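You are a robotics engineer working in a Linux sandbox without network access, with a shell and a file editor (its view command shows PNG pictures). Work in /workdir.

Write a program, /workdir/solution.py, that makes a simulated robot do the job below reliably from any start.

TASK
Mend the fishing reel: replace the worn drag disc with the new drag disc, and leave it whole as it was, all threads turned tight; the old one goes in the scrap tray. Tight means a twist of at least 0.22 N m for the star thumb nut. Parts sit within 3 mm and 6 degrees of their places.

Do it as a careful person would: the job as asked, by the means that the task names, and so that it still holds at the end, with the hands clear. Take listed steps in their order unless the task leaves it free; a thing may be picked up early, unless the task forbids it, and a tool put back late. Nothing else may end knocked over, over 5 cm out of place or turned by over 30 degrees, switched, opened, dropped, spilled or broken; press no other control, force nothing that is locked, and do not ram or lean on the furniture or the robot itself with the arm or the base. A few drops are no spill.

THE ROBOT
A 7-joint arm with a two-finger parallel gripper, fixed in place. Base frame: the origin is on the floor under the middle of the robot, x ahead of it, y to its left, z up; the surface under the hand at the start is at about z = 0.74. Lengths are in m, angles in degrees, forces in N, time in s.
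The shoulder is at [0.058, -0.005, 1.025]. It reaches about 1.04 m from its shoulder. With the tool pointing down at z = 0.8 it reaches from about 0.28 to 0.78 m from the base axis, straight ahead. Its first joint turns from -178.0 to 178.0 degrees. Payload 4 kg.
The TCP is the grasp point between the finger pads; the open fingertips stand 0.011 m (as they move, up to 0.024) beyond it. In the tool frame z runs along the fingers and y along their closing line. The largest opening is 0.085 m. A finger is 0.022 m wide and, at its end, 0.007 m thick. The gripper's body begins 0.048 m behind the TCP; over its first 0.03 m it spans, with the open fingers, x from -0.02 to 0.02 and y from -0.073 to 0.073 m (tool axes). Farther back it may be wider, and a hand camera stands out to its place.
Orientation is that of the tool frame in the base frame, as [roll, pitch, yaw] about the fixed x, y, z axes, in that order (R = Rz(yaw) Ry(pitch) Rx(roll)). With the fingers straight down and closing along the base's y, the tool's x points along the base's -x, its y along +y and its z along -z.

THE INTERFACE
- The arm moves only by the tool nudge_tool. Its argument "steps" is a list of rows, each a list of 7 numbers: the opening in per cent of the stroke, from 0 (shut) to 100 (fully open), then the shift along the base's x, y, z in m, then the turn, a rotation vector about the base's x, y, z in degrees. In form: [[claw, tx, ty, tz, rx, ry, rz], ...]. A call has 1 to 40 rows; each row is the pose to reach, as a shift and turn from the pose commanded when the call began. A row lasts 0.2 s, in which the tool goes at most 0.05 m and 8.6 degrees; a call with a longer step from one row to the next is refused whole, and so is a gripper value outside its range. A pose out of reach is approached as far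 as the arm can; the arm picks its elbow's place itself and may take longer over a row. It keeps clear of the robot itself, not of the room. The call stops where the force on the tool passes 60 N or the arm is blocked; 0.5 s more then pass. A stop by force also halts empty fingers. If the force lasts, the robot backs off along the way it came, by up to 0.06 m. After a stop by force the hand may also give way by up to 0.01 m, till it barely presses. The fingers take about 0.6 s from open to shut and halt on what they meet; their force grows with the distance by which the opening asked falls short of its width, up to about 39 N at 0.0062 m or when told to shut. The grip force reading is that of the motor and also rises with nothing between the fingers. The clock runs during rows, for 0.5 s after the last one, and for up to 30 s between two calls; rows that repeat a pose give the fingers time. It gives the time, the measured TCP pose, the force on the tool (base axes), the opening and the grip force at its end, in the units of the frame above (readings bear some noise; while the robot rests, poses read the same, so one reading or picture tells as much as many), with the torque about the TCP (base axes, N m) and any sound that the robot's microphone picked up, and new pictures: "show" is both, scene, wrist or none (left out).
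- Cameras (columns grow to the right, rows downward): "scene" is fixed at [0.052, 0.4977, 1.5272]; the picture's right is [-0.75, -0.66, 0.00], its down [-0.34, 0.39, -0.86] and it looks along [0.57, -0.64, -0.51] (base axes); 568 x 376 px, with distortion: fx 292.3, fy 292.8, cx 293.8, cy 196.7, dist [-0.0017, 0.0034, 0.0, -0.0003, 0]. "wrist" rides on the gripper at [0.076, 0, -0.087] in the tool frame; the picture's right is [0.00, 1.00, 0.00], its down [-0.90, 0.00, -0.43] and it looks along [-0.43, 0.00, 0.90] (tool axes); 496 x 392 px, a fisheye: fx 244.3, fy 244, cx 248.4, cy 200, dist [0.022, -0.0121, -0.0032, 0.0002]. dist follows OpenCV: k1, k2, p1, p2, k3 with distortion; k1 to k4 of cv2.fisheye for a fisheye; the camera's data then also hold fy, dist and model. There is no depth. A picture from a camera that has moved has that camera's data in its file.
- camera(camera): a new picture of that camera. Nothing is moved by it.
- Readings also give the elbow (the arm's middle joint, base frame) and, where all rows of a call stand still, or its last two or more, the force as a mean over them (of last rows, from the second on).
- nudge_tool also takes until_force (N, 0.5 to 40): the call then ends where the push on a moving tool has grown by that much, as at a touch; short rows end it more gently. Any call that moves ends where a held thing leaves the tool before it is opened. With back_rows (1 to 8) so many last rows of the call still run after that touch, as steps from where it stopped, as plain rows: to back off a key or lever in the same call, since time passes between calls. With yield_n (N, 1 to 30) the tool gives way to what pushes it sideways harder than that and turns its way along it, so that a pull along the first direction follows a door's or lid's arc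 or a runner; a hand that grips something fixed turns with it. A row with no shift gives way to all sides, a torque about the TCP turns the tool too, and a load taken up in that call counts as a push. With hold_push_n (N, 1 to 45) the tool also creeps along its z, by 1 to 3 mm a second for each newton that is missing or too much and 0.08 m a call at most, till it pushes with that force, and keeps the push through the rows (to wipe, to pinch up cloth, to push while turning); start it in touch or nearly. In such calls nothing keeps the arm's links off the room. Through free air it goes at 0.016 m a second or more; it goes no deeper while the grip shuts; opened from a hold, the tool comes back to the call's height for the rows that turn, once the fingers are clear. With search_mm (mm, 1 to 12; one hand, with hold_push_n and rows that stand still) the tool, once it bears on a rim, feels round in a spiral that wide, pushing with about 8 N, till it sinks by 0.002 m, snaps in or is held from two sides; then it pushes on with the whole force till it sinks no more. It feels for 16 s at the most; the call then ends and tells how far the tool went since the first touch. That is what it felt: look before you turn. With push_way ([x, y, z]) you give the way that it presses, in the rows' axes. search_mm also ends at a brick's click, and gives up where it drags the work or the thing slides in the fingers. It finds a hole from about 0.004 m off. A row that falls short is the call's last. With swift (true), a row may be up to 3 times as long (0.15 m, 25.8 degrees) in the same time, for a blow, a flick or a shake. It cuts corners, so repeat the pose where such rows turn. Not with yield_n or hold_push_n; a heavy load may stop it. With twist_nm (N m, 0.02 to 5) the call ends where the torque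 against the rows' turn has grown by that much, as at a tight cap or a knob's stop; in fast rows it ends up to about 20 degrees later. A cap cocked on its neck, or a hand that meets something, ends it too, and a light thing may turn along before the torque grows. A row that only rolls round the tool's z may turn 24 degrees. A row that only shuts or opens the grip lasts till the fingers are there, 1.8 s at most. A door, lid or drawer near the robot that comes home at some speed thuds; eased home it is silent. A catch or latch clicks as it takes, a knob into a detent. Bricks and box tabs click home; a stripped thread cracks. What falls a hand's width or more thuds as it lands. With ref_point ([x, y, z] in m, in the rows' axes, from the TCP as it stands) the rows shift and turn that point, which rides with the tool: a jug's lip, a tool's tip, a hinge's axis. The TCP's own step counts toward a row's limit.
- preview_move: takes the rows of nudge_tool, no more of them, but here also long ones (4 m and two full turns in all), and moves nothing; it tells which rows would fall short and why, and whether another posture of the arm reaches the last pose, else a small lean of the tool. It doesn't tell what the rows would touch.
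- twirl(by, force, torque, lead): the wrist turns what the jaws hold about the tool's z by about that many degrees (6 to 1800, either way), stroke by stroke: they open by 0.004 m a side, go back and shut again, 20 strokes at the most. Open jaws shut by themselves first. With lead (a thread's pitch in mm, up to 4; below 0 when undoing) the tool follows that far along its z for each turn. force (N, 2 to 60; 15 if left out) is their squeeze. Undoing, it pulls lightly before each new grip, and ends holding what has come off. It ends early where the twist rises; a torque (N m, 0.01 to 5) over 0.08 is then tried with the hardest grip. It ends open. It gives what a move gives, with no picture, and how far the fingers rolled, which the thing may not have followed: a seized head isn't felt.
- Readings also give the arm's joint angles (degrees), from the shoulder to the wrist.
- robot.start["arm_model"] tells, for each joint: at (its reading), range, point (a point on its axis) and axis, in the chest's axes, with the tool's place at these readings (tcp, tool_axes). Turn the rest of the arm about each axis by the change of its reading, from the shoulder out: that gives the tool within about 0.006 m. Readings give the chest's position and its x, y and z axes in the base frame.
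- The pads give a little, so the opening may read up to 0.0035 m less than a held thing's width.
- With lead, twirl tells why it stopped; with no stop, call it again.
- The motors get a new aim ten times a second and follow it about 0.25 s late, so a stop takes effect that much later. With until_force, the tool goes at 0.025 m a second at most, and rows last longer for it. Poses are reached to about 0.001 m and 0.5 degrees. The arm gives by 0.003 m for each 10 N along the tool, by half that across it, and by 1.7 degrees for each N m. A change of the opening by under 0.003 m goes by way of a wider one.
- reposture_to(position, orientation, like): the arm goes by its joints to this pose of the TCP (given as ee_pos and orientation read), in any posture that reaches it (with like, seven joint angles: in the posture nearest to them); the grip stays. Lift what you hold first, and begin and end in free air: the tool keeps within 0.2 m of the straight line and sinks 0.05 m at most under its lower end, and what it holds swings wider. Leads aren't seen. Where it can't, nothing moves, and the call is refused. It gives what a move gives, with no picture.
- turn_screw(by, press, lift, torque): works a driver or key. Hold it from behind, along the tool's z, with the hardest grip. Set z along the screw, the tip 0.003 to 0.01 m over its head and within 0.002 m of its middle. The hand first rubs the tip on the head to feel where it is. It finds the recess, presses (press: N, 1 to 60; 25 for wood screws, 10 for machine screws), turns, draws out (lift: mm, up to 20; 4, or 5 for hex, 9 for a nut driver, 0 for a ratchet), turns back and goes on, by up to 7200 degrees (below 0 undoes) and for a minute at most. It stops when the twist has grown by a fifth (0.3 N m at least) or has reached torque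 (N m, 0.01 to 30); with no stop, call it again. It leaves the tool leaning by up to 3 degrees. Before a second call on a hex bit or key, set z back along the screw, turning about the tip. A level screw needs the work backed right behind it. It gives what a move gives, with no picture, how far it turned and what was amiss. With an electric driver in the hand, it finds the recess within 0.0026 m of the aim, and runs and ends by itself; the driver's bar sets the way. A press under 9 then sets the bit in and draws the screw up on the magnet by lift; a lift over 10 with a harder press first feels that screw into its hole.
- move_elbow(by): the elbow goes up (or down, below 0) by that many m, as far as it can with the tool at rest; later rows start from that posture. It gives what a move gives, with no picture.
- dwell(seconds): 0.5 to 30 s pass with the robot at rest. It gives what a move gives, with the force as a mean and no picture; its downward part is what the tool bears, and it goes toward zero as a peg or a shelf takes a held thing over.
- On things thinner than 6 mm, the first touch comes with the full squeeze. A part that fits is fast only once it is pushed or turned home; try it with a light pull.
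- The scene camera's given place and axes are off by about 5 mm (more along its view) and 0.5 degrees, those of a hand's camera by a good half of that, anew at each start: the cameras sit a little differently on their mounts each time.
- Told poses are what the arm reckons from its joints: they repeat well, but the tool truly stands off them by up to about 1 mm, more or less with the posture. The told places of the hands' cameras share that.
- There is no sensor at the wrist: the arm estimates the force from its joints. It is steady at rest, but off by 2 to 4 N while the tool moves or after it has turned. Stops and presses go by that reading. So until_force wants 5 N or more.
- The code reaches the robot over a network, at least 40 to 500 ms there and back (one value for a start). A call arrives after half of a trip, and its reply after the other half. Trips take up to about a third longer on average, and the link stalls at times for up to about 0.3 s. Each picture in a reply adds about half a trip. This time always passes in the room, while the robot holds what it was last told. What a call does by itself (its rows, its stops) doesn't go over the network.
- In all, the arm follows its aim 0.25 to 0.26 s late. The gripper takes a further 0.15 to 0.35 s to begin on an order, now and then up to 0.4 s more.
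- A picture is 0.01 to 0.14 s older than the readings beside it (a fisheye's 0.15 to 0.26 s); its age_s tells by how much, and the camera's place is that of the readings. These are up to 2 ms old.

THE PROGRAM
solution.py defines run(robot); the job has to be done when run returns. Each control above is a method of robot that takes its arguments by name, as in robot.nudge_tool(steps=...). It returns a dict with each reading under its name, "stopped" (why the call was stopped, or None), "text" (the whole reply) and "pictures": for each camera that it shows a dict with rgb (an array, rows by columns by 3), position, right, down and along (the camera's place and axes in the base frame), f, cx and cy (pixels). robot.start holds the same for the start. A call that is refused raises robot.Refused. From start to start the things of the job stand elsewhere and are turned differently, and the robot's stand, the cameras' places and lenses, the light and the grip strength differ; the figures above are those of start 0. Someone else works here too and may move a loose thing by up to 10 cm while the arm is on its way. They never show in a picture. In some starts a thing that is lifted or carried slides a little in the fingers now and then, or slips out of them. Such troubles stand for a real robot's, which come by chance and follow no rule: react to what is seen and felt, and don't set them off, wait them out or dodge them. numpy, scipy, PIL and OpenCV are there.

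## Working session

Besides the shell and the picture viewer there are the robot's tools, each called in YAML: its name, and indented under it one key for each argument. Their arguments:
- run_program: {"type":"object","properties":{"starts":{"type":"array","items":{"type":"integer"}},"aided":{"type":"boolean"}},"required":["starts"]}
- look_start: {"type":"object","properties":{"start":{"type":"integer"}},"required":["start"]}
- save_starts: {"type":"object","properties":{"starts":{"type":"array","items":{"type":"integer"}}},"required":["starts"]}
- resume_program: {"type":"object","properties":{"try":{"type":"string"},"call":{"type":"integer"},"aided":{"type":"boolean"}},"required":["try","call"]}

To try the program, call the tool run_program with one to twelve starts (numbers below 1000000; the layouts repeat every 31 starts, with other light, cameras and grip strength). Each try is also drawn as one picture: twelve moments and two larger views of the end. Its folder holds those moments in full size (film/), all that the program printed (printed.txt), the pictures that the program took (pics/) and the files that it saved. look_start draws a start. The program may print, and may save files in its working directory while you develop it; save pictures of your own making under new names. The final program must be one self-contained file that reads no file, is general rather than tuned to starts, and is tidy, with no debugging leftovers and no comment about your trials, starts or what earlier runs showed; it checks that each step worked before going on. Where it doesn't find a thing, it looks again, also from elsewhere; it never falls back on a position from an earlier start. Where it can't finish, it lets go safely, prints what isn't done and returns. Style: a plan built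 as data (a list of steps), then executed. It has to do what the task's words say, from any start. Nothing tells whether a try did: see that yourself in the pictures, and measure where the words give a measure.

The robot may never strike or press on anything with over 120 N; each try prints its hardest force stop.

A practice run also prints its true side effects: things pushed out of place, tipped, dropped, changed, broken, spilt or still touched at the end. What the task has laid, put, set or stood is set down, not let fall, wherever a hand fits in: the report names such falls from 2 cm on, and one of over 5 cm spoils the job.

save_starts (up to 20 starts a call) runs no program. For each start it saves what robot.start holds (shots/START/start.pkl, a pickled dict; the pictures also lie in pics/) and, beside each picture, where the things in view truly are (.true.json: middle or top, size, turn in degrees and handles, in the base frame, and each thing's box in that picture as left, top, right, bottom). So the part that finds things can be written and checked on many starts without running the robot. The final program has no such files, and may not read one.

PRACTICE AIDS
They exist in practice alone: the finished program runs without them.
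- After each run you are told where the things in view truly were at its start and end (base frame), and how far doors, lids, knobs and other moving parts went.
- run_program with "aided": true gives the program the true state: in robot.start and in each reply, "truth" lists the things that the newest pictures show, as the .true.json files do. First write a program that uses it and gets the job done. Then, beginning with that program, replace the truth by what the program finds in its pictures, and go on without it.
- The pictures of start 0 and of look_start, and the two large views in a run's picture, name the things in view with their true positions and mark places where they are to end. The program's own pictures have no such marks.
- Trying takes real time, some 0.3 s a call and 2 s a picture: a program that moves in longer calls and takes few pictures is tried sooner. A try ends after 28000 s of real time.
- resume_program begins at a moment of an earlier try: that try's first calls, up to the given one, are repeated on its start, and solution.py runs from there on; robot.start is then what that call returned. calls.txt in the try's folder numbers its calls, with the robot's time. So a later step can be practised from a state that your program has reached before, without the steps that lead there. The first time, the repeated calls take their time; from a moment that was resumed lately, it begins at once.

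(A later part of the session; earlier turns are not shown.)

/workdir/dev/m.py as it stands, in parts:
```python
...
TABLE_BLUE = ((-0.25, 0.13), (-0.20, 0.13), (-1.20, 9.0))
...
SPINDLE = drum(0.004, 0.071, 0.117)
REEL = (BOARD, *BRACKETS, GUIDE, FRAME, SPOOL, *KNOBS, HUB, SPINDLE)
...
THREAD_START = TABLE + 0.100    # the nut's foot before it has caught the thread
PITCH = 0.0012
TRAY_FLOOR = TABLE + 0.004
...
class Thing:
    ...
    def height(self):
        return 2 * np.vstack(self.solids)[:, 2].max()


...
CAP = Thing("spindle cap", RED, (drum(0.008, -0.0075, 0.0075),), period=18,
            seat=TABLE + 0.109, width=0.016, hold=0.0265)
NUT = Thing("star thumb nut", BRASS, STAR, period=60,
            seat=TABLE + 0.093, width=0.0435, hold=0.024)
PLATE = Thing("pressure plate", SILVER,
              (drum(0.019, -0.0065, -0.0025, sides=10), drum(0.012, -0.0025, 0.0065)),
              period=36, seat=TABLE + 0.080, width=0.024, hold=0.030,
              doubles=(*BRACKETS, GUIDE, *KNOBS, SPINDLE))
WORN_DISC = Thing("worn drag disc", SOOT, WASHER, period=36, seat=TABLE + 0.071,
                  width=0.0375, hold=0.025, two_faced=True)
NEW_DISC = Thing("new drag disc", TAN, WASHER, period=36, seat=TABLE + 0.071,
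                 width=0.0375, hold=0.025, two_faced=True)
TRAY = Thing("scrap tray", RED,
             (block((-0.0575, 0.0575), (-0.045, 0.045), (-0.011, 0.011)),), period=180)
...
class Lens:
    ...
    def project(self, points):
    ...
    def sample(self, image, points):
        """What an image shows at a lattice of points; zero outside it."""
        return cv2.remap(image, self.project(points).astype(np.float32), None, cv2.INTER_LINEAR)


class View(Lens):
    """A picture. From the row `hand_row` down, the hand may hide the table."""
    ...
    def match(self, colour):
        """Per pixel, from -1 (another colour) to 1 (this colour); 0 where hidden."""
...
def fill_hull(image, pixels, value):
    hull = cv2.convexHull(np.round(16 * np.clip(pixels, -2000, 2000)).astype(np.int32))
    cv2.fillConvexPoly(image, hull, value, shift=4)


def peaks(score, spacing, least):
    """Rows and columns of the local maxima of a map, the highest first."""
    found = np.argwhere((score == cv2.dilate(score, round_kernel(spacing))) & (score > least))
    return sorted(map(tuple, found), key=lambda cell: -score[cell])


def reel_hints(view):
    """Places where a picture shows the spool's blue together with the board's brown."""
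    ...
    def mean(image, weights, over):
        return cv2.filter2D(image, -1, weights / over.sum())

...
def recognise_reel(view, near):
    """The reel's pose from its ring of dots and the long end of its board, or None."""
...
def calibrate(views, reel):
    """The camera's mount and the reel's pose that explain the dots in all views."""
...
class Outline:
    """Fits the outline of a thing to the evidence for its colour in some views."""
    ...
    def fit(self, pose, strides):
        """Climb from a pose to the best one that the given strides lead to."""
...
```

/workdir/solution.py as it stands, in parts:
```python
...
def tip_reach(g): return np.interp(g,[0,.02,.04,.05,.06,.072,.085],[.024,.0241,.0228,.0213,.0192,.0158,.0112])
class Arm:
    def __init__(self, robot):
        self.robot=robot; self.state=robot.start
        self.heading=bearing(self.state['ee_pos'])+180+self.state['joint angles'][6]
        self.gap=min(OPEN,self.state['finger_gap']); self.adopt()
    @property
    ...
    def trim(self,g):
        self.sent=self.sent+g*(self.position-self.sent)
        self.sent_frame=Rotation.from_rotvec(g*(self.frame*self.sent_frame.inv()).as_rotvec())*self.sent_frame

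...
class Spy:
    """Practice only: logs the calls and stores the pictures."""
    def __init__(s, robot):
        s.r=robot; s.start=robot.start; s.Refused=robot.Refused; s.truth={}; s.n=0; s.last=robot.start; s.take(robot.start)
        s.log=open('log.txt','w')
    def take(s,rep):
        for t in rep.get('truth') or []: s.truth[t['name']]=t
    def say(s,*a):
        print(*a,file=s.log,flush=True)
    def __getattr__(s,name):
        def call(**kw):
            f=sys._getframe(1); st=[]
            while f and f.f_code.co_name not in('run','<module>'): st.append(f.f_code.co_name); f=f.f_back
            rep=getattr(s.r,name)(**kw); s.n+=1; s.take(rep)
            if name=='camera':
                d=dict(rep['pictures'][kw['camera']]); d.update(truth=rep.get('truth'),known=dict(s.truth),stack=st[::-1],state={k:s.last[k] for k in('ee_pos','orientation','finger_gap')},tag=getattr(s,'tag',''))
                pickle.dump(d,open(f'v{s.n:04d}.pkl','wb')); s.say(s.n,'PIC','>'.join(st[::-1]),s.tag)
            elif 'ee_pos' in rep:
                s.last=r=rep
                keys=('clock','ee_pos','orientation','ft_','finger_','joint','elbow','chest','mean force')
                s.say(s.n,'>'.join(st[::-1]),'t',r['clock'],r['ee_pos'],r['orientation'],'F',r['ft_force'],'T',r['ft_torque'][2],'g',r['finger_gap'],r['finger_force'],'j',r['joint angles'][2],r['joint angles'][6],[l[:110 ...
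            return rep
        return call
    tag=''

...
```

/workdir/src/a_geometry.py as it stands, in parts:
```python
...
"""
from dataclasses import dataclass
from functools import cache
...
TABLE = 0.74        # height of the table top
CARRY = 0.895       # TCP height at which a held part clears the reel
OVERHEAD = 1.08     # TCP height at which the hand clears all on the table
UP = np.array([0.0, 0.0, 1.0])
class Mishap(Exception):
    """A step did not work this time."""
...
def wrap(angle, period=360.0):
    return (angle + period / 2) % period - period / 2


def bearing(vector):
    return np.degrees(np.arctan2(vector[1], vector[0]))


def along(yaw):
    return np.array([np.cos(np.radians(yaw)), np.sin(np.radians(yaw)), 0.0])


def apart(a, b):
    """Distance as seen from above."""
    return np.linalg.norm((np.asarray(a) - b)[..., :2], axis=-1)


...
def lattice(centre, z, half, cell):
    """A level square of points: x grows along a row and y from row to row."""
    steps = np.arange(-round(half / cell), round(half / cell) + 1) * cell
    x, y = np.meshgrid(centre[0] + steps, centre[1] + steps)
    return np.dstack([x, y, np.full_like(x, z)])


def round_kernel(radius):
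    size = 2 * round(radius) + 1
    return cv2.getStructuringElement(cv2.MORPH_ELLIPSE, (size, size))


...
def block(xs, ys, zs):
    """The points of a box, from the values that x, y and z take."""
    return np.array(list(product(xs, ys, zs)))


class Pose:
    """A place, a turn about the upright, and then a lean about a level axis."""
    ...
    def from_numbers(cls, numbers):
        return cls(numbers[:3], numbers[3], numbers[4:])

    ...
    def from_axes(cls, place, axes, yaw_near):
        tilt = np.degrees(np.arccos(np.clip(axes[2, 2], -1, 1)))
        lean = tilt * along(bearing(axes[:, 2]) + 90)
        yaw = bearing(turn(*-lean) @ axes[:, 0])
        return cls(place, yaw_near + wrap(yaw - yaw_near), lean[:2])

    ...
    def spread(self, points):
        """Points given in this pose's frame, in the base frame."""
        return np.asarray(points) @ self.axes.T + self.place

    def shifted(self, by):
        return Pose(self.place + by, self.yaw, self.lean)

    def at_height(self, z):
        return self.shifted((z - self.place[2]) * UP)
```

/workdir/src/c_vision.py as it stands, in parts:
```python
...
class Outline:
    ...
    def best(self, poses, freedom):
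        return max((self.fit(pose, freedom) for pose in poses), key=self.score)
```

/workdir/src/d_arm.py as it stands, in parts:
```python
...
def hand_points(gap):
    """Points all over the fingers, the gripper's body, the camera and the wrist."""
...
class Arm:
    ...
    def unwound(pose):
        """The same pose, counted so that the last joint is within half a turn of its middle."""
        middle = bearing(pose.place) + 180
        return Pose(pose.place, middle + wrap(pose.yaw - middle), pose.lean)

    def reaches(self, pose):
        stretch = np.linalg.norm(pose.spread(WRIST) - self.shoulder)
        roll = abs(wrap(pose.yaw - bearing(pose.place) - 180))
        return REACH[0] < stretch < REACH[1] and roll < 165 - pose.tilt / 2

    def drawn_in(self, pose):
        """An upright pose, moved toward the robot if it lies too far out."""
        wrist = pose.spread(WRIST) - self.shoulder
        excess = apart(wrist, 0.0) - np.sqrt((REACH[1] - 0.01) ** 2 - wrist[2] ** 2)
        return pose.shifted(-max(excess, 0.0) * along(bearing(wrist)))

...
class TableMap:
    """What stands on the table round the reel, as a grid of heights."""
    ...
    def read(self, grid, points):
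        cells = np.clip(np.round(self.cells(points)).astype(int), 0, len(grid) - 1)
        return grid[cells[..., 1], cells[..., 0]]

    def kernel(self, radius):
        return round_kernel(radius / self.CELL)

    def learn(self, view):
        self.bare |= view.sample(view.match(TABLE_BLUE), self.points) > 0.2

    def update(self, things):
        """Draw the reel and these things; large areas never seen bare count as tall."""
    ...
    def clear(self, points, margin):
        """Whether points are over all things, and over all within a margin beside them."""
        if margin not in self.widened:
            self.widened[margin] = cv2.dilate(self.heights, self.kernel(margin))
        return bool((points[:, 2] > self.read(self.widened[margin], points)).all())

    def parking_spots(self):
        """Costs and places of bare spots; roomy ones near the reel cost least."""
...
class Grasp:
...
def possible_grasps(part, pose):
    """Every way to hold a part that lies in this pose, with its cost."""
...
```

```bash
cd /workdir; cat > src/e_mender.py <<'E'
# -------------------------------------------------------------- the skills

MARGINS = ((0.012, 0), (0.006, 6), (0.003, 14), (0.0, 50))     # beside the hand, with costs
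SLACKS = ((0.016, 0), (0.008, 10))                             # of the open fingers, with costs
FEELING = ((0, 0), (1.8, 0), (-1.8, 0), (0, 1.5), (0, -1.5), (3.6, 0), (-3.6, 0))   # mm
TOUCH = 5.0         # N
PRESS = 16.0        # N, to snap the cap home
TIGHT = 0.40        # N m, well over the least that counts


class Mender:
    """The robot's skills, and what it believes about the things."""

    def __init__(self, robot):
        self.robot = robot
        self.arm = Arm(robot)
        self.mount = np.zeros(7)
        self.reel = self.table = None
        self.where = {}             # the last known pose of each thing
        self.lost = set()           # things that must be searched for
        self.held = self.grasp = self.in_hand = None

    # ---- what is believed

    def seated(self, part, yaw=0.0):
        return Pose(self.reel.place, yaw).at_height(part.seat + part.height / 2)

    def on_spindle(self, part):
        return (part is not self.held and part not in self.lost
                and apart(self.where[part].place, self.reel.place) < 0.005)

    def foot(self, part):
        return self.where[part].spread(part.corners)[:, 2].min()

    def over_spindle(self, z):
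        """The hand on the reel's axis, with its fingers across the line of the knobs."""
        return self.arm.unwound(Pose(self.reel.place, self.reel.yaw + 180)).at_height(z)

    def redraw(self, without=None):
        self.table.update({thing: pose for thing, pose in self.where.items()
                           if thing not in (*self.lost, self.held, without)})

    # ---- moving

    def move(self, goal, **options):
        """Tells whether the hand got there; raises if what it held has slipped out."""
        arrived = self.arm.move(goal, **options)
        slipped = "left the tool" in (self.arm.reading["stopped"] or "")
        if self.held and (slipped or self.arm.reading["finger_gap"] < 0.004):
            part, self.held = self.held, None
            self.where[part] = self.arm.aim.at_height(TABLE)
            self.lost.add(part)
            raise Mishap(f"the {part.name} slipped out of the fingers")
        return arrived

    def go(self, goal, **options):
        """A move on which nothing should be met."""
        if not self.move(goal, **options):
            raise Mishap(f"the arm was stopped: {self.arm.reading['stopped']}")
        self.arm.trim(0.3)

    def feel(self, goal, force=TOUCH):
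        """A slow move; tells whether something was touched."""
        return not self.move(goal, step=0.0012, until_force=force)

    def settle(self, goal):
        """Come to rest at a pose more exactly than one move does."""
        for _ in range(3):
            self.go(goal, step=0.01, rest=1)
            if apart(self.arm.pose.place, goal.place) < 0.0003:
                break
            self.arm.trim(0.6)

    def travel(self, goal, gap=None, lowest=CARRY):
        """Rise, cross at the lowest height at which the way is clear, and sink to the goal."""
        begin, goal = self.arm.aim, self.arm.unwound(goal)
        points = hand_points(max(self.arm.gap, gap or 0.0)) - 0.005 * UP
        lowest = max(lowest, goal.place[2])
        heights = [z for z in (lowest, CARRY, 0.93) if z >= lowest]
        way = [Pose.from_numbers(numbers) for numbers in np.linspace(begin.numbers, goal.numbers, 30)]
        level = next((z for z in heights if all(self.table.clear(pose.at_height(z).spread(points), 0.012)
                                                for pose in way)), OVERHEAD)
        ends = [begin.at_height(level), goal.at_height(level)]
        if level == OVERHEAD:
            ends = [self.arm.drawn_in(pose) for pose in ends]
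        if level > begin.place[2] + 0.002:
            self.go(ends[0])
        if level > goal.place[2] + 0.002:
            self.go(ends[1], gap=gap)
        self.go(goal, gap=gap, rest=2)

    def release(self):
        """Open the fingers and draw them back along their length."""
        self.held = None
        self.arm.move(self.arm.aim, gap=self.grasp.opening)
        self.arm.move(self.arm.aim.shifted(0.02 * self.arm.aim.axes[:, 2]), step=0.01)

    def rise(self):
        if self.arm.aim.place[2] < CARRY - 0.002:
            self.go(self.arm.aim.at_height(CARRY), rest=2)

    # ---- looking

    def look(self):
        picture = self.robot.camera(camera="wrist")["pictures"]["wrist"]
        view = View(picture, self.mount, int(picture["cy"]) + (4 if self.held else 26))
        if self.table:
            self.table.learn(view)
        return view

    def above(self, place, yaw, z):
        """The pose of the hand that puts its camera over a place."""
        pose = Pose(place + CAMERA_BEHIND * along(yaw), yaw).at_height(z)
        return self.arm.unwound(self.arm.drawn_in(pose))

    def sight(self, thing, view):
        """A view with its evidence for a thing, less what other things of its colour give."""
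        doubles = np.zeros(view.rgb.shape[:2], np.uint8)
        for solid in REEL:
            alike = any(solid is double for double in thing.doubles)
            fill_hull(doubles, view.project(self.reel.spread(solid)), int(alike))
        if thing is CAP and TRAY not in self.lost:
            fill_hull(doubles, view.project(self.where[TRAY].spread(TRAY.corners)), 1)
        evidence = view.match(thing.colour)
        evidence[(cv2.dilate(doubles, round_kernel(2)) > 0) & (evidence > 0)] = 0
        return view, evidence

    def confirm(self, thing, within):
        """Look whether a thing lies near where it should. Returns its pose as seen."""
        believed = self.where[thing]
        outline = Outline(thing, [self.sight(thing, self.look())], believed.place)
        pose = outline.best([Pose(believed.place, believed.yaw + more) for more in (0, -20, 20)]
                            if not thing.is_round else [believed], Outline.SLIDE)
        if outline.overlap(pose) < 0.55 or apart(pose.place, believed.place) > within:
            self.lost.add(thing)
            raise Mishap(f"the {thing.name} is not where it should be")
        return pose

    def look_round(self, place):
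        """Three views of a place, from as low as is safe and from the side away from the reel."""
        beside_reel = 0.02 < apart(place, self.reel.place) < 0.14
        best_yaw = bearing(self.reel.place - place) if beside_reel else self.arm.aim.yaw
        heights = [z for z in (0.84, CARRY, 0.95, OVERHEAD) if z > place[2] + 0.08]
        self.redraw()
        for z, more in product(heights, (0, 30, -30, 60, -60, 90, -90, 135, -135, 180)):
            yaw = best_yaw + more
            stations = [self.above(Pose(place, yaw).spread([back, aside, 0]), yaw, z)
                        for back, aside in ((-0.06, 0.08), (0.01, 0.0), (-0.06, -0.08))]
            if all(self.arm.reaches(hand) and self.table.clear(hand.spread(hand_points(OPEN)), 0.012)
                   for hand in stations):
                views = []
                for hand in stations:
                    self.travel(hand, gap=None if self.held else OPEN, lowest=z)
                    views.append(self.look())
                return views
        return []

    def likely_places(self, thing, sights, near):
        """Places, on the table or on what stands there, where the views agree on a thing."""
        cell = 0.002
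        core = round_kernel(0.7 * thing.radius / cell).astype(np.float32)
        whole = round_kernel(1.7 * thing.radius / cell).astype(np.float32)
        support = cv2.dilate(self.table.ground, self.table.kernel(0.016))
        scores, levels = [], []
        for z in TABLE + np.arange(0.007, 0.015 if thing is TRAY else 0.125, 0.011):
            points = lattice(near, z, 0.26, cell)
            seen = np.mean([view.sample(np.maximum(evidence, 0), points)
                            for view, evidence in sights], axis=0) ** 2
            score = cv2.filter2D(seen, -1, core / core.sum()) - cv2.filter2D(seen, -1, whole / whole.sum())
            scores.append(score * (z < self.table.read(support, points) + 0.022))
            levels.append(points)
        level = np.argmax(scores, axis=0)
        return [levels[level[cell]][cell] for cell in peaks(np.max(scores, axis=0), 8, 0.06)[:4]]

    def resting_pose(self, outline, rough):
        """How a thing lies: on the spindle, flat on what is under it, or at a slant."""
        thing, yaw = outline.thing, rough.yaw
        if apart(rough.place, self.reel.place) < 0.005:
            upright = outline.fit(Pose(rough.place, yaw), Outline.RISE)
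            lowest = self.seated(thing, upright.yaw)
            return lowest if upright.place[2] < lowest.place[2] + 0.005 else lowest.at_height(upright.place[2])
        ground = float(self.table.read(self.table.ground, rough.place))
        faces = [(0, 0)] if thing.two_faced or thing is TRAY else [(0, 0), (180, 0)]
        flat = outline.best([Pose(rough.place, yaw + more, face).at_height(level + thing.height / 2)
                             for face, level, more in product(faces, (TABLE, ground),
                                                              (0,) if thing.is_round else (0, 20, 40))],
                            Outline.SLIDE)
        if thing is TRAY:
            return flat
        slant = outline.best([Pose(rough.place, yaw + way / 3, tilt * along(way)[:2])
                              for tilt, way in product((30, 90, 150), range(0, 360, 60))], Outline.TUMBLE)
        if outline.overlap(flat) > outline.overlap(slant) - 0.04 or abs(slant.tilt - 90) > 83:
            return Pose(flat.place, yaw) if thing is CAP else flat
        axes = slant.axes * ([1, -1, -1] if thing.two_faced and slant.tilt > 90 else 1)
        slant = Pose.from_axes(slant.place, axes, yaw)
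        if thing.is_round:
            slant = Pose(slant.place, bearing(slant.lean) + 90, slant.lean)
        return slant.shifted(max(TABLE - slant.spread(thing.corners)[:, 2].min(), 0) * UP)

    def search(self, thing):
        """Look for a lost thing where it was last, and then all round the reel."""
        if thing not in self.lost:
            return
        last = self.where[thing]
        lookouts = [self.reel.spread([x, y, 0]) for x, y in
                    ((-0.17, 0), (-0.03, -0.2), (-0.03, 0.2), (0, 0), (-0.15, -0.3), (-0.15, 0.3), (0.1, 0))]
        turns = (0,) if thing.is_round else (0, 45, 90, 135)
        for lookout in (last.place, *lookouts):
            for _ in range(3):
                sights = [self.sight(thing, view) for view in self.look_round(lookout)]
                found = []
                for place in self.likely_places(thing, sights, lookout) if sights else ():
                    outline = Outline(thing, sights, place)
                    rough = outline.best([Pose(place, last.yaw + more) for more in turns], Outline.TUMBLE)
                    found.append((outline.overlap(rough), outline, rough))
                overlap, outline, rough = max(found, key=lambda entry: entry[0], default=(0, None, None))
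                if overlap < 0.4:
                    break
                if overlap > 0.55 and apart(rough.place, lookout) < 0.015 + thing.radius:
                    self.where[thing] = self.resting_pose(outline, rough)
                    self.lost.remove(thing)
                    return
                lookout = rough.place
        raise Mishap(f"the {thing.name} was not found")

    def sight_spindle(self):
        """Measure the reel's axis anew, in the posture in which the hand works on it."""
        self.travel(self.above(self.reel.place, self.reel.yaw + 180, CARRY))
        dots, own = find_dots(self.look(), self.reel, 0.004)
        if len(dots) >= 3:
            self.reel = self.reel.shifted(np.mean(dots - self.reel.spread(own), axis=0))

    # ---- gripping and setting down

    def choose_grasp(self, part):
        """The cheapest way to hold a part for which the hand has room."""
        pose = self.where[part]
        self.redraw(without=part)
        options = [(cost + tight + narrow + 0.02 * abs(wrap(hand.yaw - pose.yaw)), margin,
                    Grasp(hand, width, width + slack, pitch, square))
                   for cost, hand, width, pitch, square in possible_grasps(part, pose) if self.arm.reaches(hand)
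                   for (margin, tight), (slack, narrow) in product(MARGINS, SLACKS)]
        for _, margin, grasp in sorted(options, key=lambda option: option[0]):
            points = np.vstack([hand_points(grasp.width), hand_points(grasp.opening),
                                hand_points(grasp.opening) + 0.02 * UP])
            if self.table.clear(grasp.hand.spread(points), margin):
                return replace(grasp, hand=self.arm.unwound(grasp.hand))
        self.lost.add(part)
        raise Mishap(f"there is no room to grip the {part.name}")

    def close_on(self, part):
        """Shut the fingers, and check that they hold something as wide as the part."""
        self.arm.move(self.arm.aim, gap=0.0, rest=1)
        if abs(self.arm.reading["finger_gap"] - self.grasp.width) > 0.004:
            self.release()
            self.lost.add(part)
            raise Mishap(f"the fingers missed the {part.name}")

    def take_over(self, part):
        hand, pose = self.arm.aim, self.where[part]
        self.held = part
        self.in_hand = Pose.from_axes((pose.place - hand.place) @ hand.axes, hand.axes.T @ pose.axes, 0.0)

    def pick_up(self, part):
        """Take a part from the spindle, or from wherever it lies."""
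        if self.held is part:
            return
        self.search(part)
        if part is NUT and self.on_spindle(part):
            return self.unscrew()
        grasp = self.choose_grasp(part)
        if grasp.square and not self.on_spindle(part):
            self.travel(self.above(self.where[part].place, grasp.hand.yaw, CARRY), gap=grasp.opening)
            self.where[part] = self.confirm(part, 0.012)
            grasp = self.choose_grasp(part)
            self.travel(grasp.hand.shifted(0.065 * UP), gap=grasp.opening)
            self.confirm(part, 0.004)
        self.grasp, hand = grasp, grasp.hand
        ready = hand.shifted(0.02 * hand.axes[:, 2])
        if apart(self.arm.aim.place, ready.place) > 0.001 or abs(self.arm.aim.yaw - ready.yaw) > 1:
            self.travel(ready.at_height(max(CARRY, ready.place[2])), gap=grasp.opening)
        self.go(ready, gap=grasp.opening, step=0.02)
        self.settle(ready)
        if not self.move(hand, step=0.003, until_force=8) and self.arm.aim.place[2] > hand.place[2] + 0.003:
            self.release()
            self.lost.add(part)
            raise Mishap(f"the fingers met something on their way to the {part.name}")
        self.close_on(part)
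        self.take_over(part)
        if not self.move(self.arm.aim.shifted(0.02 * UP), step=0.003, until_force=18):
            self.release()
            self.lost.add(part)
            raise Mishap(f"the {part.name} does not come away")
        if self.arm.aim.place[2] < CARRY:
            near_axis = apart(hand.place, self.reel.place) < 0.01
            self.go(self.arm.aim.at_height(CARRY), step=0.005 if near_axis else 0.02)

    def choose_placing(self, spots, surface):
        """The hand's pose at which the held part comes down on a spot, as upright as it can."""
        part, grasp = self.held, self.grasp
        self.redraw()
        shut = np.vstack([hand_points(grasp.width), self.in_hand.spread(part.corners)])
        points = np.vstack([shut, hand_points(grasp.opening)])
        options = []
        for more, (askew, extra) in product(range(-180, 180, 15), ((0, 0), (-20, 60), (20, 60))):
            yaw = self.arm.aim.yaw + more
            hand = Pose((0, 0, 0), yaw, np.clip(grasp.pitch + askew, *LEAN_RANGE) * along(yaw + 90)[:2])
            hand = hand.shifted(-hand.spread(self.in_hand.place))
            hand = hand.shifted((surface + 0.001 - hand.spread(shut)[:, 2].min()) * UP)
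            options += [(cost + extra + 0.03 * abs(more) + tight, margin, hand, spot)
                        for (cost, spot), (margin, tight) in product(spots, MARGINS[:2])]
        for _, margin, hand, spot in sorted(options, key=lambda option: option[0]):
            hand = hand.shifted(spot * [1, 1, 0])
            if (self.arm.reaches(hand) and self.arm.reaches(hand.at_height(CARRY))
                    and self.table.clear(hand.spread(points), margin)):
                return self.arm.unwound(hand)
        raise Mishap(f"there is no room to set the {part.name} down")

    def set_down(self, hand):
        """Lower the held part till it rests, let go of it, and look how it lies."""
        part = self.held
        self.go(hand.shifted(0.014 * UP), step=0.02)
        if not self.feel(hand.shifted(-0.012 * UP)):
            raise Mishap(f"nothing was felt under the {part.name}")
        self.where[part] = Pose.from_axes(hand.spread(self.in_hand.place) - 0.001 * UP,
                                          hand.axes @ self.in_hand.axes, hand.yaw)
        self.release()
        self.rise()
        if self.grasp.square and hand.tilt == 0:
            self.where[part] = Pose(self.where[part].place, self.where[part].yaw)
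            with suppress(Mishap):
                self.where[part] = self.confirm(part, 0.01)
        else:
            self.lost.add(part)
        self.search(part)

    def park(self):
        """Set the held part down on a spot of the table that is seen to be bare."""
        for _ in range(4):
            self.redraw()
            hand = self.choose_placing(self.table.parking_spots(), TABLE)
            spot = hand.spread(self.in_hand.place)
            self.travel(Pose(spot, hand.yaw).at_height(CARRY))
            view = self.look()
            if np.mean(view.sample(view.match(TABLE_BLUE), lattice(spot, TABLE, 0.03, 0.002)) > 0) > 0.85:
                if hand.tilt:
                    self.travel(hand.at_height(CARRY))
                return self.set_down(hand)
            self.table.bare[apart(self.table.points, spot) < 0.04] = 0
        raise Mishap("no bare spot was found on the table")

    # ---- the nut

    def grip_nut(self, yaw_near):
        """Grip the nut on the spindle across two pairs of its arms."""
        nut = self.where[NUT]
        hand = Pose(self.reel.place, yaw_near + wrap(nut.yaw - yaw_near, 60))
        hand = hand.at_height(self.foot(NUT) + NUT.hold - 0.0005)
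        self.grasp = Grasp(hand, NUT.width, 0.060)
        if self.arm.aim.place[2] > hand.place[2] + 0.01 or apart(self.arm.aim.place, hand.place) > 0.004:
            self.travel(hand.at_height(CARRY), gap=self.grasp.opening)
            self.go(hand, step=0.005, until_force=10)
        else:
            self.go(hand, swing=16.0 if self.rolls_only(hand) else 8.0)
        self.close_on(NUT)
        return hand

    def rolls_only(self, hand):
        return False

    def sight_nut(self):
        self.redraw()
        self.travel(self.above(self.reel.place, self.reel.yaw + 180, CARRY), gap=OPEN)
        self.where[NUT] = Pose(self.where[NUT].place, self.confirm(NUT, 0.004).yaw)

    def unscrew(self):
        """Undo the nut half a turn at a time, till a light pull lifts it off."""
        self.sight_nut()
        for _ in range(20):
            hand = self.grip_nut(self.over_spindle(CARRY).yaw - 90)
            hand = Pose(hand.place + PITCH / 2 * UP, hand.yaw + 180)
            if not self.arm.move(hand):
                break
            foot = min(self.foot(NUT) + PITCH / 2, THREAD_START)
            self.where[NUT] = hand.at_height(foot + NUT.height / 2)
            self.arm.move(hand.shifted(0.003 * UP))
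            if self.arm.pose.place[2] > hand.place[2] + 0.002:
                self.take_over(NUT)
                if self.move(hand.at_height(CARRY), step=0.003, until_force=12):
                    return
                self.held = None
            self.arm.move(self.arm.aim, gap=self.grasp.opening)
        self.release()
        raise Mishap("the nut did not come off")

    def tighten_nut(self):
        """Screw the nut down till it holds a twist, and see that it is on its seat."""
        self.put_on(NUT)
        self.sight_nut()
        for _ in range(24):
            hand = self.grip_nut(self.over_spindle(CARRY).yaw + 90)
            goal = Pose(hand.place - (PITCH / 2 + 0.0005) * UP, hand.yaw - 180)
            self.arm.move(goal, swing=4.5, twist_nm=TIGHT + 0.1)
            twist, yaw = self.arm.reading["ft_torque"][2], self.arm.pose.yaw
            self.arm.move(self.arm.aim, gap=self.grasp.opening)
            foot = max(self.foot(NUT) - PITCH * (hand.yaw - yaw) / 360, NUT.seat)
            self.where[NUT] = Pose(hand.place, yaw).at_height(foot + NUT.height / 2)
            if twist - self.arm.reading["ft_torque"][2] >= TIGHT:
                self.release()
                return self.check_seated(NUT)
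        self.release()
        raise Mishap("the nut did not become tight")

    # ---- the other steps

    def find_reel(self):
        """Find the reel from the scene camera's hint, or else by looking along the table."""
        scene = self.robot.camera(camera="scene")["pictures"]["scene"]
        lookouts = reel_hints(View(scene, np.zeros(7), len(scene["rgb"])))
        lookouts += [0.55 * along(bearing(self.robot.start["ee_pos"]) + more) for more in (0, 35, -35)]

        def look_over(place):
            self.go(self.above(place, bearing(place) + 180, OVERHEAD), gap=OPEN, rest=2)
            return self.look()

        if self.arm.aim.place[2] < OVERHEAD:
            self.go(self.arm.drawn_in(self.arm.aim.at_height(OVERHEAD)))
        for lookout in lookouts:
            view = look_over(lookout)
            for hint in reel_hints(view):
                view = view if apart(hint, view.eye) < 0.06 else look_over(hint)
                self.reel = recognise_reel(view, hint)
                if self.reel:
                    self.table = TableMap(self.reel)
                    return self.table.learn(view)
        raise Mishap("the reel was not found")

    def measure_reel(self):
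        """Look at the reel from three sides, to learn its axis and how the camera sits."""
        views = []
        for more in (-110, 0, 110):
            yaw = self.over_spindle(CARRY).yaw + more
            for ahead, z in ((0.05, 0.96), (0.0, CARRY), (0.05, CARRY)):
                self.go(Pose(self.reel.place + ahead * along(yaw), yaw).at_height(z), rest=2)
                views.append(self.look())
        self.mount, self.reel = calibrate(views, self.reel)
        for part in (CAP, NUT, PLATE, WORN_DISC):
            self.where[part] = self.seated(part, self.reel.yaw + 180)
        for thing in (NEW_DISC, TRAY):
            self.where[thing] = Pose(self.reel.spread([-0.17, 0, 0]), self.reel.yaw + 180)
            self.lost.add(thing)

    def set_aside(self, part):
        """Take a part off and leave it on the table, out of the way."""
        self.search(part)
        if self.held is part or self.foot(part) > TABLE + 0.003 or apart(self.where[part].place, self.reel.place) < 0.1:
            self.pick_up(part)
            self.park()

    def scrap(self, part):
        """Take a part off and lay it in the scrap tray."""
        self.search(TRAY)
        self.pick_up(part)
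        self.redraw()
        self.travel(self.above(self.where[TRAY].place, self.arm.aim.yaw, CARRY))
        tray = self.where[TRAY] = self.confirm(TRAY, 0.02)
        spots = [(1000 * apart(offset, 0.0), tray.spread(offset))
                 for offset in block((-0.02, -0.01, 0, 0.01, 0.02), (-0.01, 0, 0.01), (0,))]
        hand = self.choose_placing(spots, TRAY_FLOOR)
        self.travel(hand.at_height(CARRY))
        self.confirm(TRAY, 0.006)
        self.set_down(hand)
        inside = abs((self.where[part].place - tray.place) @ tray.axes)[:2] < TRAY_INSIDE[-1, :2] - 0.014
        if not inside.all() or self.foot(part) > TRAY_FLOOR + 0.004:
            raise Mishap(f"the {part.name} does not lie in the tray")

    def put_on(self, part):
        """Slip a part over the spindle, feeling for its hole if it does not go on at once."""
        self.search(part)
        rest = THREAD_START if part is NUT else part.seat
        if self.on_spindle(part) and self.foot(part) < rest + 0.004:
            return
        self.pick_up(part)
        if not self.grasp.square:
            self.park()
            self.pick_up(part)
        if self.grasp.square:
            self.sight_spindle()
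            top = self.over_spindle(TABLE + SPINDLE[:, 2].max() + part.hold + 0.004)
            self.travel(top.at_height(CARRY))
            for x, y in FEELING:
                hand = Pose(top.spread([x / 1000, y / 1000, 0]), top.yaw)
                self.settle(hand)
                touched = self.feel(hand.at_height(rest + part.hold - 0.009))
                if touched and self.arm.pose.place[2] < rest + part.hold + 0.004:
                    if part is CAP:
                        self.feel(self.arm.aim.shifted(-0.012 * UP), PRESS)
                    self.where[part] = top.at_height(rest + part.height / 2)
                    self.release()
                    return None if part is NUT else self.check_seated(part)
                self.go(hand, step=0.005)
        self.park()
        raise Mishap(f"the {part.name} did not go on the spindle")

    def check_seated(self, part):
        """Seen at a slant, a part that sits too high would appear off the axis."""
        self.where[part] = self.seated(part, self.where[part].yaw)
        self.rise()
        self.go(self.over_spindle(max(CARRY, part.seat + 0.085)), gap=OPEN, rest=2)
        self.confirm(part, 0.003)

    def press_cap(self):
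        """Press the cap home with shut fingers, and feel that its top is at the right height."""
        self.put_on(CAP)
        home = self.over_spindle(CAP.seat + CAP.height + tip_reach(0.0))
        self.redraw()
        self.travel(home.shifted(0.012 * UP), gap=0.0)
        self.feel(home.shifted(-0.009 * UP), PRESS)
        error = self.arm.pose.place[2] - home.place[2]
        self.go(home.shifted(0.02 * UP), step=0.01)
        if abs(error) > 0.0025:
            self.lost.add(CAP)
            raise Mishap("the cap is not at its height")
        self.check_seated(CAP)

    def stand_clear(self):
        self.rise()
        self.go(self.arm.drawn_in(Pose(self.arm.aim.place, self.arm.aim.yaw).at_height(OVERHEAD)), gap=OPEN)

    def give_up(self):
        """Set down what is held, and take the hand away."""
        if self.held:
            with suppress(Mishap, self.robot.Refused):
                self.park()
        with suppress(Mishap, self.robot.Refused):
            if self.held:
                self.feel(self.arm.aim.at_height(TABLE))
                self.release()
            self.stand_clear()


# ---------------------------------------------------------------- the plan

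TRIES = 8
PLAN = [
    ("find the reel", Mender.find_reel),
    ("measure the reel", Mender.measure_reel),
    ("find the scrap tray", Mender.search, TRAY),
    ("find the new drag disc", Mender.search, NEW_DISC),
    ("pull the spindle cap off and set it aside", Mender.set_aside, CAP),
    ("unscrew the star thumb nut and set it aside", Mender.set_aside, NUT),
    ("lift the pressure plate off and set it aside", Mender.set_aside, PLATE),
    ("lay the worn drag disc in the scrap tray", Mender.scrap, WORN_DISC),
    ("put the new drag disc on", Mender.put_on, NEW_DISC),
    ("put the pressure plate back", Mender.put_on, PLATE),
    ("put the star thumb nut back and turn it tight", Mender.tighten_nut),
    ("put the spindle cap back and press it home", Mender.press_cap),
    ("take the hand away", Mender.stand_clear),
]


def run(robot):
    mender = Mender(robot)
    for index, (name, skill, *things) in enumerate(PLAN):
        for _ in range(TRIES):
            try:
                skill(mender, *things)
                break
            except (Mishap, robot.Refused) as trouble:
                print(f"Trouble in the step '{name}': {trouble}")
        else:
            mender.give_up()
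            print("Not done:", "; ".join(step[0] for step in PLAN[index:]))
            return
    print("The reel is mended, and the worn disc lies in the scrap tray.")
E
sed -i 's/^from dataclasses import dataclass/from contextlib import suppress\nfrom dataclasses import dataclass, replace/' src/a_geometry.py
cat > dev/harness.py <<'E'


import pickle, sys, time, traceback
np.set_printoptions(suppress=True,linewidth=170,precision=2)
class Spy:
    def __init__(s, robot):
        s.r=robot; s.start=robot.start; s.Refused=robot.Refused; s.truth={}; s.n=0; s.last=robot.start; s.take(robot.start)
        s.log=open('log.txt','w')
    def take(s,rep):
        for t in rep.get('truth') or []: s.truth[t['name']]=t
    def say(s,*a):
        __builtins__['print'](*a,file=s.log,flush=True) if isinstance(__builtins__,dict) else __builtins__.print(*a,file=s.log,flush=True)
    def __getattr__(s,name):
        def call(**kw):
            f=sys._getframe(1); st=[]
            while f and f.f_code.co_name not in('run','<module>'):
                if f.f_code.co_name not in('move','go','w','look'): st.append(f.f_code.co_name)
                f=f.f_back
            try: rep=getattr(s.r,name)(**kw)
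            except s.Refused as e: s.say('REFUSED',e); raise
            s.n+=1; s.take(rep)
            if name=='camera':
                d=dict(rep['pictures'][kw['camera']]); d.update(truth=rep.get('truth'),known=dict(s.truth),stack=st[::-1],state={k:s.last[k] for k in('ee_pos','orientation','finger_gap')},tag='>'.join(st[::-1]),mount=M[0].mount,reel=M[0].reel and M[0].reel.numbers)
                pickle.dump(d,open(f'v{s.n:04d}.pkl','wb')); s.say(s.n,'PIC','>'.join(st[::-1]))
            elif 'ee_pos' in rep:
                s.last=r=rep
                keys=('clock','ee_pos','orientation','ft_','finger_','joint','elbow','chest','mean force')
                s.say(s.n,'>'.join(st[::-1][-2:]),r['ee_pos'],r['orientation'],'F',r['ft_force'],'T',r['ft_torque'][2],'g',r['finger_gap'],'j',round(r['joint angles'][2]),round(r['joint angles'][6]),[l[:70] for l in r['text'].split('\n') if not l.startswith(keys)] or '')
            return rep
        return call
M=[]; S=[]
def true_centre(th):
    t=S[0].truth.get(th.name)
    return None if t is None else np.array([*t['centre'][:2],np.mean(t['foot_top_z'])])
def report(tag,th,pose):
    t=S[0].truth.get(th.name)
    S[0].say('  #',tag,th.name,'at',pose.place*1000,'tilt',round(pose.tilt),*(() if t is None else ('err',(pose.place-true_centre(th))*1000,'true tilt',t['tilt'],'dyaw',round(wrap(pose.yaw-t['yaw'],60)))))
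def after(cls,name,fn):
    old=getattr(cls,name)
    def w(self,*a,**k):
        pre=set(getattr(self,'lost',()))
        r=old(self,*a,**k); fn(self,r,pre,*a); return r
    setattr(cls,name,w)
    for i,st in enumerate(PLAN):
        if st[1] is old: PLAN[i]=(st[0],w,*st[2:])
after(Mender,'__init__',lambda m,r,p,*a:M.append(m))
after(Outline,'overlap',lambda o,r,p,pose:S[0].say('     overlap',o.thing.name,round(float(r),2),pose.place*1000,round(pose.tilt)))
after(Mender,'confirm',lambda m,r,p,th,w:(report('confirm d=%.1f'%(1000*apart(r.place,m.where[th].place)),th,r)))
after(Mender,'search',lambda m,r,p,th:th in p and report('found',th,m.where[th]))
def axis(m,tag):
    t=S[0].truth.get('reel spool'); S[0].say('  #',tag,m.reel.place*1000,round(m.reel.yaw,1),t and (m.reel.place-t['centre'])[:2]*1000,'mount',m.mount*[1e3,1e3,1e3,1,1,1,100])
after(Mender,'measure_reel',lambda m,*a:axis(m,'measured'))
after(Mender,'find_reel',lambda m,*a:axis(m,'rough'))
after(Mender,'sight_spindle',lambda m,*a:axis(m,'sighted'))
after(Mender,'choose_grasp',lambda m,g,p,th:S[0].say('  # grasp',th.name,g.hand.numbers*[1e3,1e3,1e3,1,1,1],'pitch',g.pitch,g.square,round(g.opening-g.width,3)))
after(Mender,'close_on',lambda m,r,p,th:S[0].say('  # closed' if th is not NUT else '  closed',th.name,'pulled',(m.arm.pose.place-m.grasp.hand.place)@m.grasp.hand.axes*1000,m.arm.reading['finger_gap']))
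_fd=find_dots
def find_dots(v,reel,w):
    d,o=_fd(v,reel,w); S[0].say('     dots',len(d),((d-reel.spread(o)).mean(0)*1000)[:2] if len(d) else ''); return d,o
_print=print
def print(*a):
    _print(*a); S[0].say('  #!!',*a)
_run=run
def run(robot):
    S.append(Spy(robot)); t=time.process_time()
    try: _run(S[0])
    except Exception: print(traceback.format_exc())
    print('cpu',round(time.process_time()-t),'calls',S[0].n,'clock',S[0].last['clock'])
E
cat > dev/build.sh <<'E'
#!/bin/bash
# usage: build.sh [final | extra harness files]
cd /workdir; cat src/*.py > dev/m.py
if [ "$1" = final ]; then cp dev/m.py solution.py; else cat dev/m.py dev/harness.py "$@" > solution.py; fi
python3 -c "import solution" && wc -l dev/m.py; rm -rf __pycache__
E
chmod +x dev/build.sh; dev/build.sh
```

```text
1186 dev/m.py
```

run_program:
  starts: [3]
  aided: true

```text
start 3: the program ran to its end; ended at 1087 s after 518 calls; force stops 0; side effects: none; picture: runs/014_start3/film.png
truly, at the start (base frame, m): reel spool middle [0.18, 0.61, 0.799], turned 0.0 degrees; new drag disc middle [0.151, 0.432, 0.744], turned 126.0 degrees; pressure plate middle [0.18, 0.61, 0.826], turned 0.0 degrees; star thumb nut middle [0.18, 0.61, 0.839], turned 0.0 degrees; spindle cap middle [0.18, 0.61, 0.856], turned 0.0 degrees; worn drag disc middle [0.18, 0.61, 0.815], turned 0.0 degrees; reel scrap top [0.328, 0.513, 0.744], turned 5.0 degrees
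truly, at the end (base frame, m): reel spool middle [0.18, 0.61, 0.799], turned 0.0 degrees; new drag disc middle [0.18, 0.611, 0.815], turned 126.0 degrees; pressure plate middle [0.181, 0.61, 0.826], turned 0.0 degrees; star thumb nut middle [0.18, 0.61, 0.839], turned 34.0 degrees; spindle cap middle [0.18, 0.61, 0.856], turned 2.0 degrees; worn drag disc middle [0.328, 0.514, 0.748], turned 0.0 degrees; reel scrap top [0.328, 0.513, 0.744], turned 5.0 degrees; scrap tray middle [0.328, 0.513, 0.751], turned 5.0 degrees; reel leaflet middle [0.228, 0.922, 0.873], turned -9.0 degrees
Trouble in the step 'put the star thumb nut back and turn it tight': the nut did not become tight
The reel is mended, and the worn disc lies in the scrap tray.
cpu 11 calls 518 clock 1087.2
```

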